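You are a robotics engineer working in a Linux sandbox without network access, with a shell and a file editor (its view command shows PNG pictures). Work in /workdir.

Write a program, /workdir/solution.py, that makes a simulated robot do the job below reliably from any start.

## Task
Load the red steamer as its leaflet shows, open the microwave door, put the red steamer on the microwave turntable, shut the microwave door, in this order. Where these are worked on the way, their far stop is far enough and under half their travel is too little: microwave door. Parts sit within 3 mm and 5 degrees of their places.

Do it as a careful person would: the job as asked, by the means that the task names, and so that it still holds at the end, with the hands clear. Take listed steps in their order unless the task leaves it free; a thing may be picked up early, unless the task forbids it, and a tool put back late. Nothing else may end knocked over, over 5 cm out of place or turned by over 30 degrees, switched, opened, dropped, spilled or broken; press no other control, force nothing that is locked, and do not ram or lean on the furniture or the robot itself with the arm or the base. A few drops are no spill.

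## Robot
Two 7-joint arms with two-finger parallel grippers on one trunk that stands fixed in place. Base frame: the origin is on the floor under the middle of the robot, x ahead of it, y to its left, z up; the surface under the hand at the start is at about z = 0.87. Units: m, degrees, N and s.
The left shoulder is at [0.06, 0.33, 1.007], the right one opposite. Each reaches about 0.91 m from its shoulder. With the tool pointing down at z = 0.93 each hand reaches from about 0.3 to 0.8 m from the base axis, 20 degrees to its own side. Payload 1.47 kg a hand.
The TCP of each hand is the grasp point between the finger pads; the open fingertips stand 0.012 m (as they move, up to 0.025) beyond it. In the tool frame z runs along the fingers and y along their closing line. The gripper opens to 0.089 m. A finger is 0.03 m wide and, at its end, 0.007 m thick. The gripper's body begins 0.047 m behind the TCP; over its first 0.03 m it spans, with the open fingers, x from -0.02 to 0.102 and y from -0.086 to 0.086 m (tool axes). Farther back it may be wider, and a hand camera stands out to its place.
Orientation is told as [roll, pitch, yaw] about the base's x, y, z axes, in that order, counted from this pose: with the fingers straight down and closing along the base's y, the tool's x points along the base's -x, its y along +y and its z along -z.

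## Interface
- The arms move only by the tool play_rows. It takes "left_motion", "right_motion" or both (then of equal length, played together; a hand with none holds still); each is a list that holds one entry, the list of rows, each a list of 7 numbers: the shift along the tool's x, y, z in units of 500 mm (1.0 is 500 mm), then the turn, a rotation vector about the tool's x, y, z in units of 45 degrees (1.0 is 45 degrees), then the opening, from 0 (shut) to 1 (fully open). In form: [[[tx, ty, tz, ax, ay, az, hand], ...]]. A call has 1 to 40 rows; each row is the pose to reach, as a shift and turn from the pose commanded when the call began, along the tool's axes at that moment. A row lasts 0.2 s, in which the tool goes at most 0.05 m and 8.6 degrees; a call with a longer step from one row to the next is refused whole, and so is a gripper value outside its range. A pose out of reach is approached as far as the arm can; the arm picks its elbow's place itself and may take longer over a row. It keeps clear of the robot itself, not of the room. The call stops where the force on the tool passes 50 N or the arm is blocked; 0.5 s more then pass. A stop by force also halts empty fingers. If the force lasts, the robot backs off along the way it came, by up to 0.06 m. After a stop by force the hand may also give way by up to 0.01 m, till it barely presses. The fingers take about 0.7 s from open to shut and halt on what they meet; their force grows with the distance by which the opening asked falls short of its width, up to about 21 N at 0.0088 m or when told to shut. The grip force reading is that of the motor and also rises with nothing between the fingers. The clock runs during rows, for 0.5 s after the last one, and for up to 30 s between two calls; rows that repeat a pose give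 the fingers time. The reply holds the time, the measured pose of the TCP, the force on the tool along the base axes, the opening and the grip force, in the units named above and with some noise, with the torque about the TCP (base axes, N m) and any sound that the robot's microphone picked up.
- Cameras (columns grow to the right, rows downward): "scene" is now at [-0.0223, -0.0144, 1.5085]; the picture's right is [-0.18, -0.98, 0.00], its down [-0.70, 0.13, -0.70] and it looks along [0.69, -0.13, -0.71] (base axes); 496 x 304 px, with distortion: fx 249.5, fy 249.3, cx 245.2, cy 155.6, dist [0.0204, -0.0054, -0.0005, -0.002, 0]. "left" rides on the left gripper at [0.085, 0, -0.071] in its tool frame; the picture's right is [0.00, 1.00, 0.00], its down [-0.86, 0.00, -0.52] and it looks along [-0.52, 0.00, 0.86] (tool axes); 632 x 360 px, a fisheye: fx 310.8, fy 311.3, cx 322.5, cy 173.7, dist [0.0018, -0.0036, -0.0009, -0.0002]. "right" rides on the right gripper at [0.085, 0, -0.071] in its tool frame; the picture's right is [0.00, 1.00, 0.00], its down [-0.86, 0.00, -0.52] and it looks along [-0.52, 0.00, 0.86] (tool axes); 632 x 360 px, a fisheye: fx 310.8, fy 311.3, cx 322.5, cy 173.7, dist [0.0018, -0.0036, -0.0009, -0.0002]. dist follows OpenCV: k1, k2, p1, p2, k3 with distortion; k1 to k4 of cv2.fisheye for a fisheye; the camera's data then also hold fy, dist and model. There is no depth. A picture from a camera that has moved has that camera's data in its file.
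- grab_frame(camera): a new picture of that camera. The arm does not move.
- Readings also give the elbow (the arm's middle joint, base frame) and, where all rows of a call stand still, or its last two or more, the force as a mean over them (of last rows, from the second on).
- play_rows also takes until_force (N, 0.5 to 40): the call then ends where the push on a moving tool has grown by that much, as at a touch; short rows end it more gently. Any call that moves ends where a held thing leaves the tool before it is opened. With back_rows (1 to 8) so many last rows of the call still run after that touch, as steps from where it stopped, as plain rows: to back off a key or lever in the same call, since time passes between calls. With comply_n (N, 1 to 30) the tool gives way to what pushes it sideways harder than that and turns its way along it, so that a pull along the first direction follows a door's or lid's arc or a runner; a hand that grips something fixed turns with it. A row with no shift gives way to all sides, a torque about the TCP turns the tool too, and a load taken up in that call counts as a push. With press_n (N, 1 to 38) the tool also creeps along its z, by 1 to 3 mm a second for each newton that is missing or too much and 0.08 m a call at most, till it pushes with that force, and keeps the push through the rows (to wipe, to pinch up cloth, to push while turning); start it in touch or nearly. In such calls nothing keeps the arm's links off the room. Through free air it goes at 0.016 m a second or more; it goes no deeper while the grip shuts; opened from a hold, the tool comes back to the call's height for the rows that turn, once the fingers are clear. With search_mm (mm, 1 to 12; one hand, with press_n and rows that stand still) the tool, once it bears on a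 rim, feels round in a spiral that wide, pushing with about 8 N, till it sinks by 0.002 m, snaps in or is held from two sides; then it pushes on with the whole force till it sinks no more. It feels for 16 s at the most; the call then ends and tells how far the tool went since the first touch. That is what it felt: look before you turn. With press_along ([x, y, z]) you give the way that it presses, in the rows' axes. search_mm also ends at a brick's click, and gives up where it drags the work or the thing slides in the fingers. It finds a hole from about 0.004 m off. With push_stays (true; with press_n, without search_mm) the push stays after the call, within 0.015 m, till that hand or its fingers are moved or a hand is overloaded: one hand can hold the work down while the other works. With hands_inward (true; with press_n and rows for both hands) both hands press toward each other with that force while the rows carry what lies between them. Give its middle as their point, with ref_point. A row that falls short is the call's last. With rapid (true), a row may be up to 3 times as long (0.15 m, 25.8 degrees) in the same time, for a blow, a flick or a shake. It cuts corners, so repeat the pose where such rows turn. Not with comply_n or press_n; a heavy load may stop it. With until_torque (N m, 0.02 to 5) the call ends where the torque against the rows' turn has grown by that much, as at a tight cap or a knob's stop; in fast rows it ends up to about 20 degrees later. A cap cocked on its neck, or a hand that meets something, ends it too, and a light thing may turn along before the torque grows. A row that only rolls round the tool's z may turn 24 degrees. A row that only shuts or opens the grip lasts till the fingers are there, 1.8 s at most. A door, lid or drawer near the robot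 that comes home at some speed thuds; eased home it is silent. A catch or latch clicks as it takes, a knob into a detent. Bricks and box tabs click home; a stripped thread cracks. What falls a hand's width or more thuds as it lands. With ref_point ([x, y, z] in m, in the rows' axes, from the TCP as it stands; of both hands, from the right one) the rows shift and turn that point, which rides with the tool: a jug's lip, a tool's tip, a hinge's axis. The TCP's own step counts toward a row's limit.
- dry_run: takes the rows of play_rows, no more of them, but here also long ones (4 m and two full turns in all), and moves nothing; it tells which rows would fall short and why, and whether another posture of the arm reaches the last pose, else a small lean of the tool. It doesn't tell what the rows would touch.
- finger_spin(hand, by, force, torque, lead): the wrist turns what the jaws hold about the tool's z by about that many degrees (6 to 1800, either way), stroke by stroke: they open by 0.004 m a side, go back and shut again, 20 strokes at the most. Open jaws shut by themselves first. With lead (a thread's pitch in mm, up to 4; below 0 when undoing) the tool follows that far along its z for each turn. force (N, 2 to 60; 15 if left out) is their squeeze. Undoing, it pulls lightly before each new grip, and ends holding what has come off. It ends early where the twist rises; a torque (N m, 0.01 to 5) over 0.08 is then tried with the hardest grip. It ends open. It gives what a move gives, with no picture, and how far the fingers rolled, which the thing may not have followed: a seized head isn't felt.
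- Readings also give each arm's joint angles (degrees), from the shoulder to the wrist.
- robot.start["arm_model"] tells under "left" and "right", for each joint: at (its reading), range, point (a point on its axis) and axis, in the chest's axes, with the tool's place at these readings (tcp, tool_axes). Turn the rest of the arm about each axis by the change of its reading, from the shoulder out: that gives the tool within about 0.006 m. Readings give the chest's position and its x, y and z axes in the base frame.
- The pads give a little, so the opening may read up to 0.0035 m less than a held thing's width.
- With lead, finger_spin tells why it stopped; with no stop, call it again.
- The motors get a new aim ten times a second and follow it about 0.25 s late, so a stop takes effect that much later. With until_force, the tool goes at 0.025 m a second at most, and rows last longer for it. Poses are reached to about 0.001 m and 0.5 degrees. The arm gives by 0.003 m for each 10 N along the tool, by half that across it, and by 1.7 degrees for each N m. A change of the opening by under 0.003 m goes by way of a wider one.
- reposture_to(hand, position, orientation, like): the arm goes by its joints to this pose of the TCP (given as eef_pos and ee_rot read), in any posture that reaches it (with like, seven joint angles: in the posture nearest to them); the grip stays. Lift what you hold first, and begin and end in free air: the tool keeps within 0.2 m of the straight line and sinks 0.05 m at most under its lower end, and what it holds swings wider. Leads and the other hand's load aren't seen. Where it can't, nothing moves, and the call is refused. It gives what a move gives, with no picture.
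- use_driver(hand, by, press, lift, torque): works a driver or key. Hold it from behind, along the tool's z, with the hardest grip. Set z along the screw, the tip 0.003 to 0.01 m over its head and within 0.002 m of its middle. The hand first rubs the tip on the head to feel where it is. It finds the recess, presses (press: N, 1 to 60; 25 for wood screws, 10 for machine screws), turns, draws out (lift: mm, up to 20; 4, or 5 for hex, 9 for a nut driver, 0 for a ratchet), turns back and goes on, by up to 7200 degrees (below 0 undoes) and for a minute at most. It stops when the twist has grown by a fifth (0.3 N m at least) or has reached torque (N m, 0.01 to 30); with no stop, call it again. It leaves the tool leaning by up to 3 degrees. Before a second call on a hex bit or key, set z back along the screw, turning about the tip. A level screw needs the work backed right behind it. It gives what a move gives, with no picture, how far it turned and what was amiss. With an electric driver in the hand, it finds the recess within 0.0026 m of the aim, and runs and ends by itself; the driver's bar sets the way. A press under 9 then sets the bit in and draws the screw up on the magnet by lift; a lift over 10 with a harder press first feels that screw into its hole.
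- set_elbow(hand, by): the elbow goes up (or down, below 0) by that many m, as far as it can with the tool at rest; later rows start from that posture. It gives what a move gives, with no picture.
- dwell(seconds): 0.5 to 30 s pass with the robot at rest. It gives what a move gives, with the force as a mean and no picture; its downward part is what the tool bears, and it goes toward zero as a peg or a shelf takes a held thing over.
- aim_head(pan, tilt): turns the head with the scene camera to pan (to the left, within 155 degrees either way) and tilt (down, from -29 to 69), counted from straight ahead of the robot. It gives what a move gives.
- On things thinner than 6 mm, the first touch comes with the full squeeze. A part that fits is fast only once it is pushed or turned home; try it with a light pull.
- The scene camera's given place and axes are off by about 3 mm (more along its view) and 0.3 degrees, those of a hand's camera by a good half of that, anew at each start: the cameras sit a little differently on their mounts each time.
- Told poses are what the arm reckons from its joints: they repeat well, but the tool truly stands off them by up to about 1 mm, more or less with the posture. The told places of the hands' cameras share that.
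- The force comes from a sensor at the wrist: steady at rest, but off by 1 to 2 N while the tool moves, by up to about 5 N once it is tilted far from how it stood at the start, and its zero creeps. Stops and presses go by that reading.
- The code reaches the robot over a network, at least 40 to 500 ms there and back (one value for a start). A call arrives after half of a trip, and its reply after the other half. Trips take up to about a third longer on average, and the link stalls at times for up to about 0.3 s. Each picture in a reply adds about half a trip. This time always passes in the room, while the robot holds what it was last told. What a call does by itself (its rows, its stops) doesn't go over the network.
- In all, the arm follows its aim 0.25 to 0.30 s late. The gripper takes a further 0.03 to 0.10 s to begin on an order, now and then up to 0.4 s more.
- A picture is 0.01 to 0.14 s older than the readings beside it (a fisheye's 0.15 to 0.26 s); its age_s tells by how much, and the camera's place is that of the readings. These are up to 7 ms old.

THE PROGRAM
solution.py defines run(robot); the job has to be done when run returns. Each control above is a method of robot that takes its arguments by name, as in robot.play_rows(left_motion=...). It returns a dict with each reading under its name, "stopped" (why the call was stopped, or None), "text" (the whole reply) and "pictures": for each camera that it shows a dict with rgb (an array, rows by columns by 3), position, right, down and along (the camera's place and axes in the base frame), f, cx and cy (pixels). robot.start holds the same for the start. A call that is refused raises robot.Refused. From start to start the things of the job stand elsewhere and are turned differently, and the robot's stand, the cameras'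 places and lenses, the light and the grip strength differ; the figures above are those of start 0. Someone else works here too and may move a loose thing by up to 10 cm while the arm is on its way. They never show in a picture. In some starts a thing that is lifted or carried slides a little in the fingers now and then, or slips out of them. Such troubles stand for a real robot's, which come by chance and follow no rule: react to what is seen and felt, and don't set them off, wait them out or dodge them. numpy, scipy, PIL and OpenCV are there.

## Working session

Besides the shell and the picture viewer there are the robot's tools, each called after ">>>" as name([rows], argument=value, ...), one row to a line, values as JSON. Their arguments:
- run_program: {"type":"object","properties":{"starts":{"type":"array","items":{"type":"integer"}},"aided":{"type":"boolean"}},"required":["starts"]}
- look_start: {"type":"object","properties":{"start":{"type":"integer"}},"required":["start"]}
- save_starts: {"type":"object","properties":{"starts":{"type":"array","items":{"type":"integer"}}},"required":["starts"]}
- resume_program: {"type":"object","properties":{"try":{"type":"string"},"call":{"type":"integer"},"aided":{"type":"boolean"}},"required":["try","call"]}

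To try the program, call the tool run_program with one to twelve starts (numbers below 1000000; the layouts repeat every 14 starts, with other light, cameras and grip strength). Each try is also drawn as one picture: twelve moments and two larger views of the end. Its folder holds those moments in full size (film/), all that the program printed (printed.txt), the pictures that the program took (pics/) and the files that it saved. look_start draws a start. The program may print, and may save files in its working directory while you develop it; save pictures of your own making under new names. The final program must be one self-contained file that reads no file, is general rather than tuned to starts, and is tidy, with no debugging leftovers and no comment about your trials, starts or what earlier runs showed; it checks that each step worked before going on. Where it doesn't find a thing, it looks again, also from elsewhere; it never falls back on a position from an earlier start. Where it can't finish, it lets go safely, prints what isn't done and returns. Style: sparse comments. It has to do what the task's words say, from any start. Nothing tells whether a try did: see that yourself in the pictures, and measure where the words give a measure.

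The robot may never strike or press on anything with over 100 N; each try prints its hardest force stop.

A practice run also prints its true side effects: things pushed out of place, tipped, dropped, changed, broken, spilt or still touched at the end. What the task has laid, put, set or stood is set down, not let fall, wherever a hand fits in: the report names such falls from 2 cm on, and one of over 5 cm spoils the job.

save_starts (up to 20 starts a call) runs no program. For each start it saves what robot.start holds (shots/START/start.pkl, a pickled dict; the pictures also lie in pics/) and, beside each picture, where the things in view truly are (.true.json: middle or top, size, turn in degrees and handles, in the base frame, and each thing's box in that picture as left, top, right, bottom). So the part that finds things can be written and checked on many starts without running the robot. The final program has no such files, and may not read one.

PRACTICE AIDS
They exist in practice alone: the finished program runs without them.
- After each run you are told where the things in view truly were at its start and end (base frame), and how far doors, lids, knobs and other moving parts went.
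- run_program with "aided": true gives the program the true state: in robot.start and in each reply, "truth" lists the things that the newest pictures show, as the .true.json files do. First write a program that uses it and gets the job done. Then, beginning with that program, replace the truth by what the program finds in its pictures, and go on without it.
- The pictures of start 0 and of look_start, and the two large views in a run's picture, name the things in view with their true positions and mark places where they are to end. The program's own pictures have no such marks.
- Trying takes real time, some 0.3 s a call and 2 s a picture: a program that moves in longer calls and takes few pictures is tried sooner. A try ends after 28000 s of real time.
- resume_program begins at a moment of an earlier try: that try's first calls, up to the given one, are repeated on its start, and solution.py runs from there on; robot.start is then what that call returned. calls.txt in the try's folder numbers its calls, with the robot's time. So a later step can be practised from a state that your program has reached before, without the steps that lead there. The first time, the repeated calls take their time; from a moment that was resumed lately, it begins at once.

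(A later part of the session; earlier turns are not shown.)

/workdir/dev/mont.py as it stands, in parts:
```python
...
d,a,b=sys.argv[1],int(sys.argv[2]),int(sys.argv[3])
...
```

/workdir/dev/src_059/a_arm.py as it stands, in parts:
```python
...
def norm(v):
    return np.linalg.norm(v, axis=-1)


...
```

View /tmp/baskets_059.png

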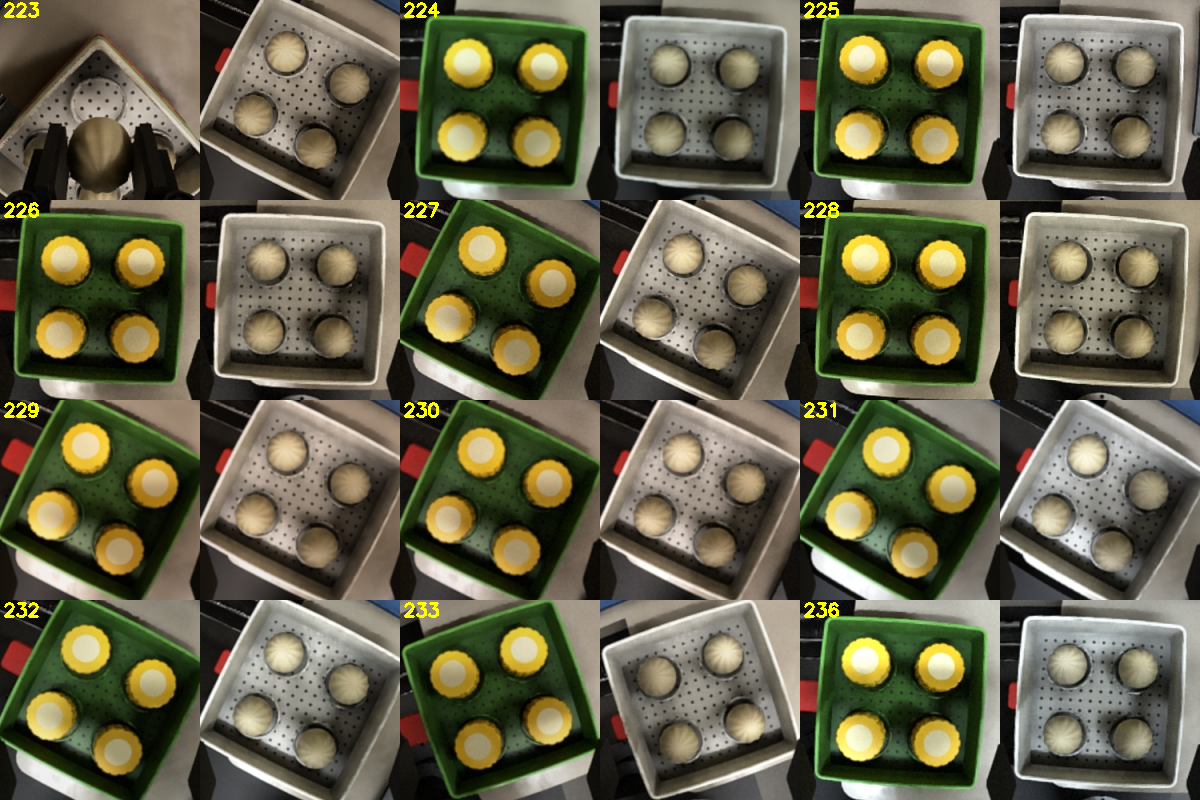

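View /workdir/runs/059_start225/film.png

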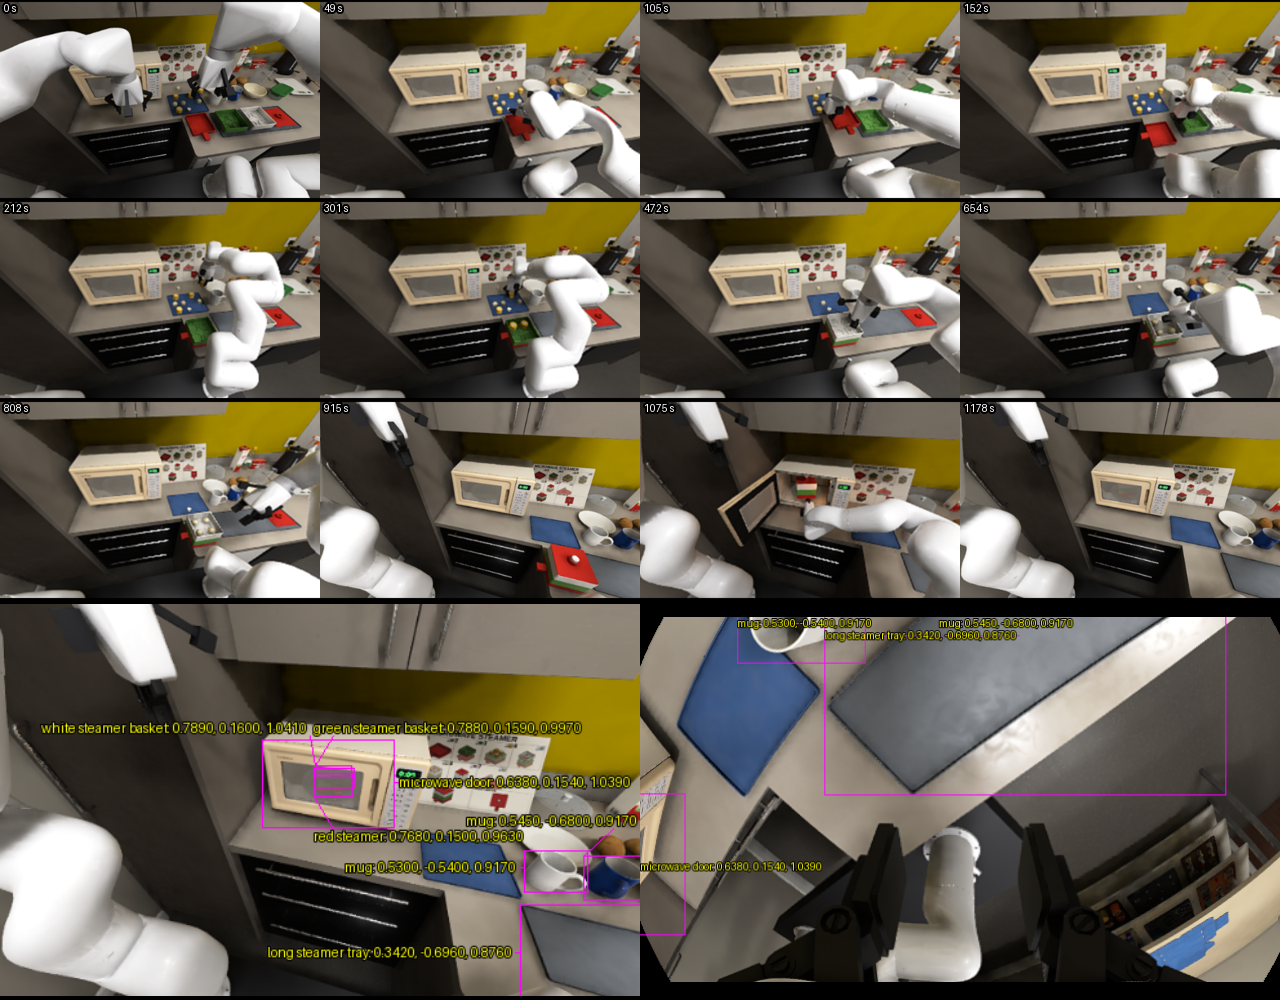

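```bash
cd /workdir && export OMP_NUM_THREADS=1; cat dev/mont.py; cat > dev/meas2.py <<'E'
import numpy as np
u=lambda a: np.array([np.cos(np.radians(a)),np.sin(np.radians(a))])
D={223:((792,257),(772,247,-67),(791,255,23),(791,255,113),(791,255,112),(791,255),[],[]),
224:((792,157),(769,148,-67),(790,157,114),(790,156,24),None,(790,156),[(747,173),(807,201),(773,113),(833,140)],[(773,113),(747,173),(833,139)]),
225:((792,157),(768,150,-67),(788,159,23),(789,160,113),None,(789,161),[(770,116),(806,204),(831,142),(744,178)],[(832,143),(745,177),(771,116)]),
226:((792,157),(774,151,-67),(794,161,-157),(795,160,113),None,(795,160),[(753,178),(777,118),(837,143)],[(813,204),(752,179),(839,142)]),
227:((792,257),(769,246,-67),(790,255,23),(790,255,113),(791,255,113),(791,255),[],[]),
228:((792,157),(769,145,-67),(789,154,23),(788,154,113),(790,154,113),(790,154),[(745,170),(772,109),(832,136)],[(805,197),(745,171),(772,111),(832,136)]),
229:((792,257),(770,246,-67),(789,255,23),(788,255,113),(789,255,113),(789,255),[],[]),
230:((792,257),(773,250,-68),(793,258,23),(792,259,-67),(792,258,113),(792,258),[],[]),
231:((842,307),(824,300,-67),(843,309,23),(843,310,113),(843,310,113),(843,310),[],[]),
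232:((792,257),(772,248,-66),(791,257,24),(791,258,114),(792,258,114),(792,258),[],[]),
233:((792,57),(775,48,-67),(795,57,113),(796,58,113),None,(796,58),[(751,76),(837,40),(812,100),(777,15)],[(752,76),(813,102),(777,15)]),
236:((792,157),(771,150,-69),(791,158,112),(792,159,112),None,(792,160),[(749,178),(809,201),(834,141),(772,116)],[(811,202),(774,116),(750,177),(834,141)])}
n=lambda a,b: np.linalg.norm(np.array(a[:2],float)-np.array(b[:2],float))
for s,(tt,b,g,w,l,p,cs,ds) in D.items():
    c=np.array(b[:2])+21.5*u(b[2]+90)
    f=lambda B,L:[round(min(n(np.array(B[:2])+46.7*u(B[2]+45+90*k),x) for k in range(4)),1) for x in L]
    print(s,f"off middle {n(c,tt):.1f} green {n(g,c):.1f} white {n(w,g):.1f} lid {n(l,w) if l else float('nan'):.1f} plug {n(p,l or w):.1f}","corn",*f(g,cs),"dump",*f(w,ds))
E
python3 dev/meas2.py; for s in 223 224 225 226 227 229 231 232 236; do echo $s $(ls runs/059_start$s/pics/*.png | wc -l); done; head -5 runs/059_start224/calls.txt; ls runs/059_start224/pics | head -12
```

```text
import glob, sys, cv2, numpy as np
d,a,b=sys.argv[1],int(sys.argv[2]),int(sys.argv[3])
T=[]
for f in sorted(glob.glob(f'runs/{d}/pics/*_right.png')):
    n=int(f.split('/')[-1][:3])
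    if a<=n<=b:
        t=cv2.resize(cv2.imread(f)[:,76:556],(200,150),interpolation=cv2.INTER_AREA); cv2.putText(t,str(n),(3,14),0,0.5,(255,0,255),2); T.append(t)
while len(T)%7: T.append(0*T[0])
cv2.imwrite(sys.argv[4],np.vstack([np.hstack(T[i:i+7]) for i in range(0,len(T),7)]))
223 off middle 1.6 green 0.9 white 0.0 lid 0.0 plug 0.0 corn dump
224 off middle 3.3 green 1.3 white 1.0 lid nan plug 0.0 corn 0.9 0.5 0.5 0.7 dump 0.7 0.7 0.7
225 off middle 4.4 green 0.6 white 1.4 lid nan plug 1.0 corn 0.6 1.8 0.6 1.7 dump 0.6 0.9 0.9
226 off middle 3.0 green 1.6 white 1.4 lid nan plug 0.0 corn 2.4 0.6 0.6 dump 0.9 1.5 0.9
227 off middle 4.1 green 1.3 white 0.0 lid 1.0 plug 0.0 corn dump
228 off middle 4.8 green 0.6 white 1.0 lid 2.0 plug 0.0 corn 1.7 1.8 0.6 dump 0.6 0.6 1.5 0.9
229 off middle 3.4 green 1.0 white 1.0 lid 1.0 plug 0.0 corn dump
230 off middle 1.4 green 0.1 white 1.4 lid 1.0 plug 0.0 corn dump
231 off middle 2.3 green 1.0 white 1.0 lid 0.0 plug 0.0 corn dump
232 off middle 0.4 green 0.7 white 1.0 lid 1.0 plug 0.0 corn dump
233 off middle 2.9 green 0.6 white 1.4 lid nan plug 0.0 corn 1.7 1.4 0.6 1.4 dump 0.9 0.9 1.5
236 off middle 1.2 green 0.3 white 1.4 lid nan plug 1.0 corn 2.0 0.2 1.2 1.2 dump 0.8 0.2 1.0 1.0
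223 89
224 91
225 100
226 90
227 105
229 88
231 90
232 88
236 87
1 9.6 s reposture_to
2 13.2 s reposture_to
3 14.4 s play_rows
4 14.6 s grab_frame
5 16.2 s reposture_to
000_left.json
000_left.png
000_right.json
000_right.png
000_scene.json
000_scene.png
005_right.json
005_right.png
008_right.json
008_right.png
010_right.json
010_right.png
```

```bash
cd /workdir && export OMP_NUM_THREADS=1; python3 dev/mont.py 059_start225 290 480 /tmp/m225.png; python3 dev/mont.py 059_start227 290 490 /tmp/m227.png; python3 dev/mont.py 059_start224 95 290 /tmp/m224.png; python3 dev/mont.py 059_start223 190 290 /tmp/m223.png
```

```text
(no output)
```

View /tmp/m225.png

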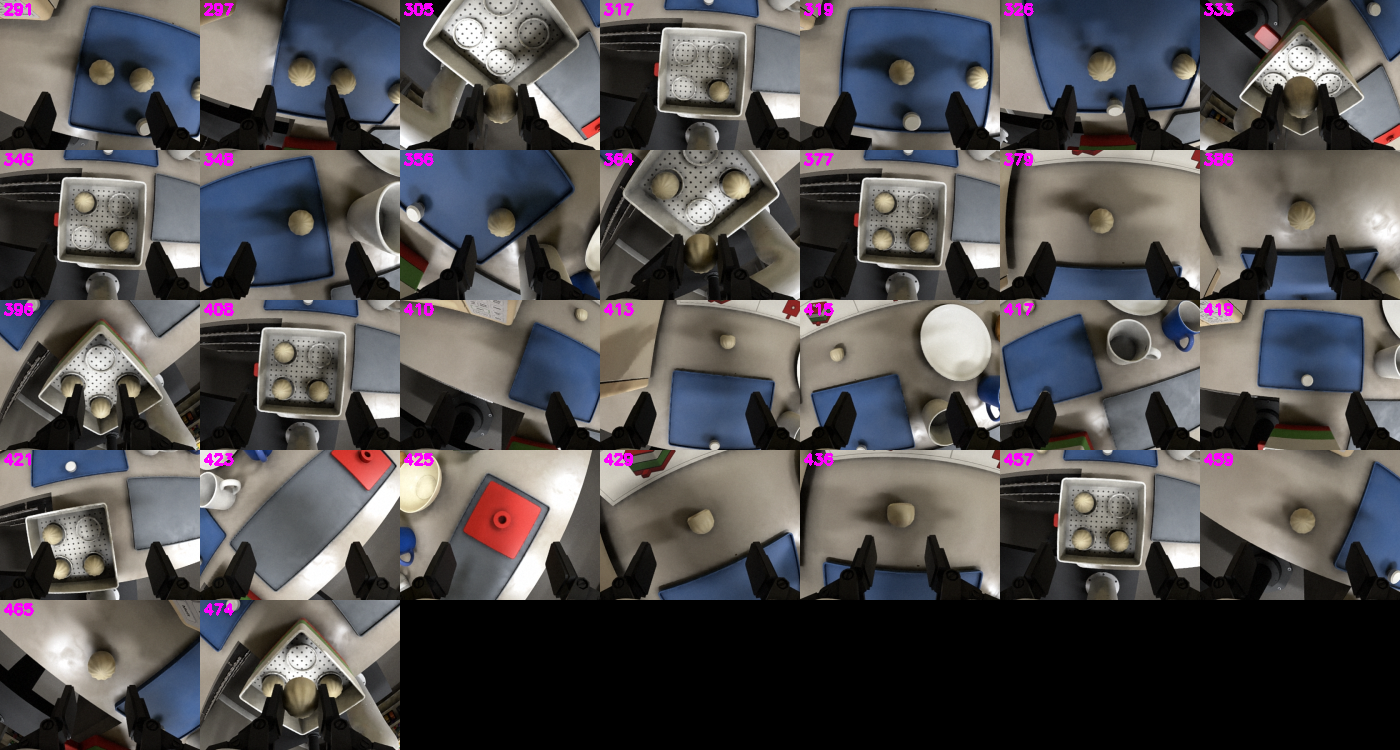

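View /tmp/m227.png

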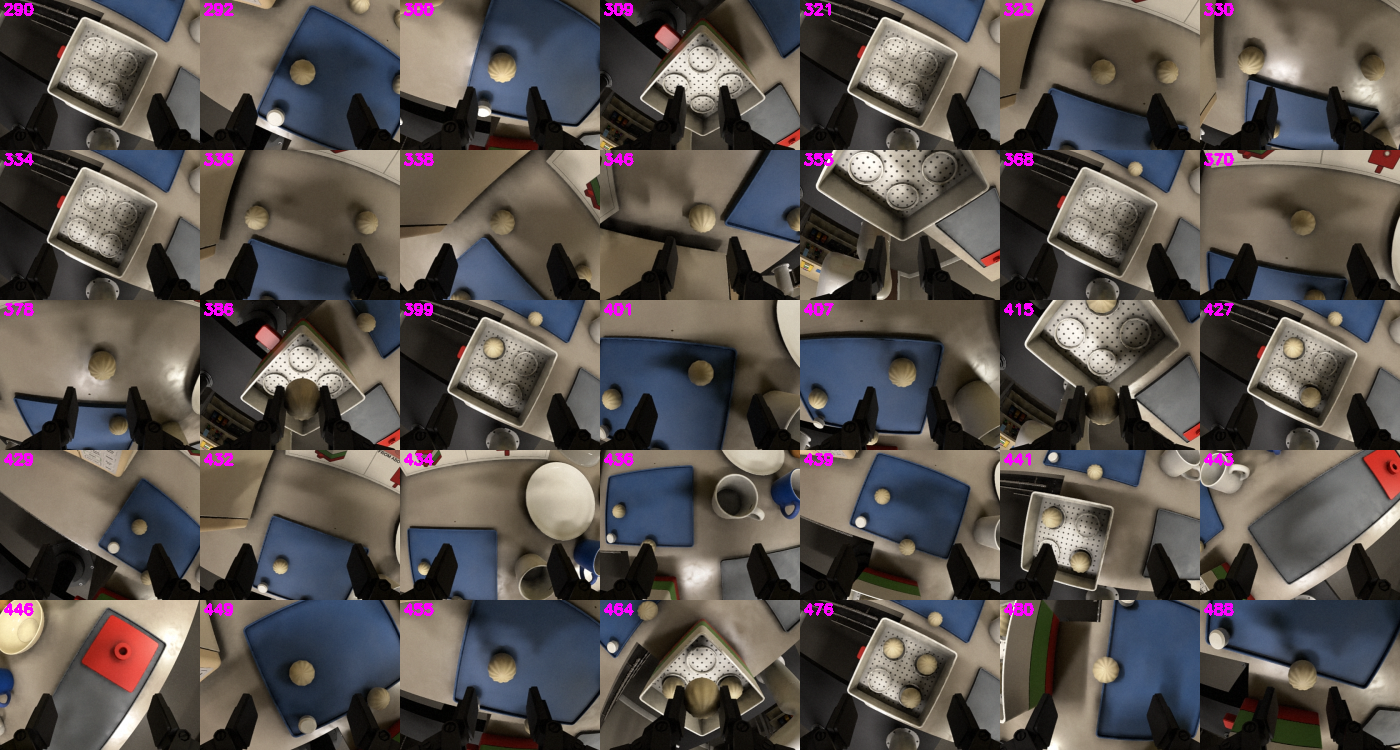

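View /tmp/m224.png

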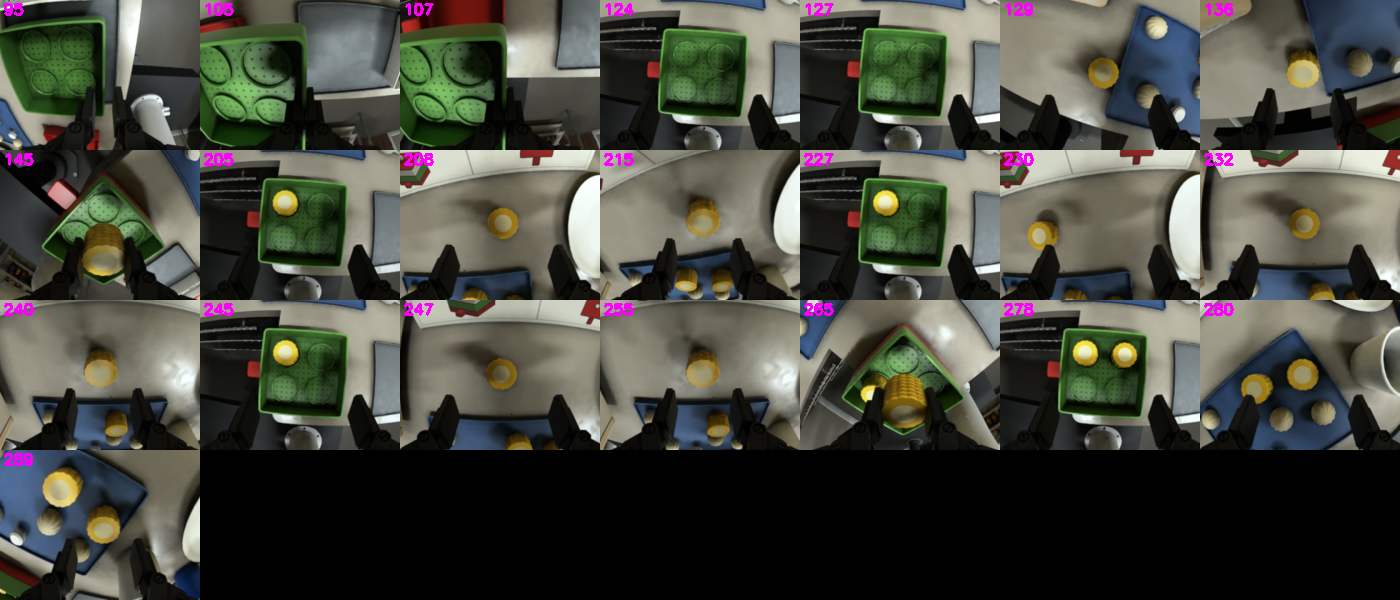

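View /tmp/m223.png

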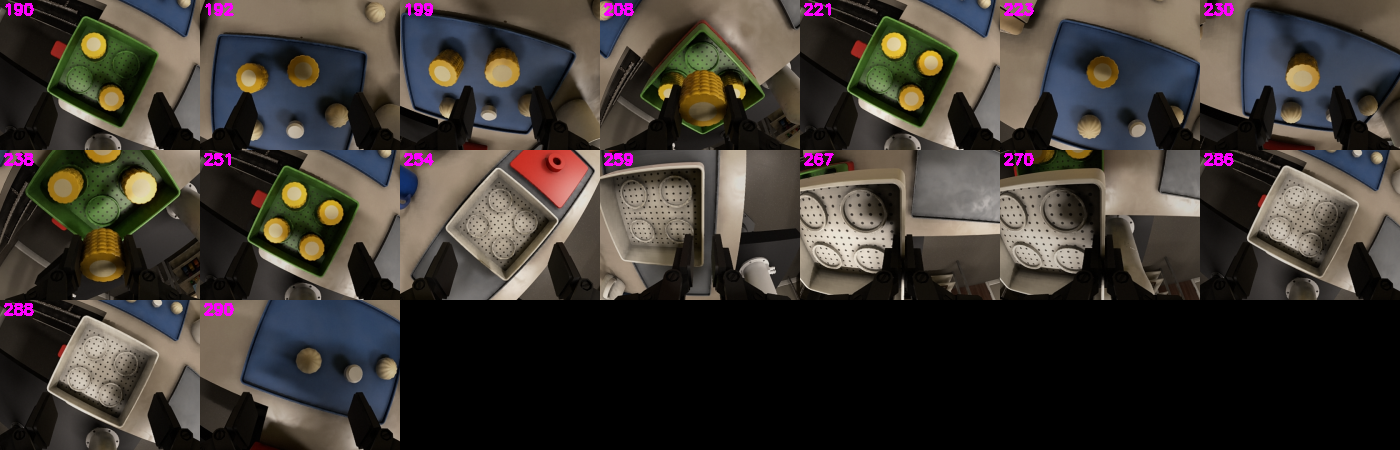

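```bash
cd /workdir && export OMP_NUM_THREADS=1; python3 dev/mont.py 059_start226 140 195 /tmp/a.png; python3 dev/mont.py 059_start229 75 130 /tmp/b.png; python3 dev/mont.py 059_start231 138 250 /tmp/c.png; python3 dev/mont.py 059_start232 375 430 /tmp/d.png; python3 dev/mont.py 059_start236 78 150 /tmp/e.png; python3 - <<'E'
import cv2, numpy as np
T=[]
for n,f in zip((226,229,231,232,236),'abcde'):
    im=cv2.imread(f'/tmp/{f}.png'); cv2.putText(im,f'start {n}',(60,20),0,0.7,(0,255,255),2); T.append(im)
cv2.imwrite('/tmp/all.png',np.vstack(T)); print(np.vstack(T).shape)
E
```

```text
(1200, 1400, 3)
```

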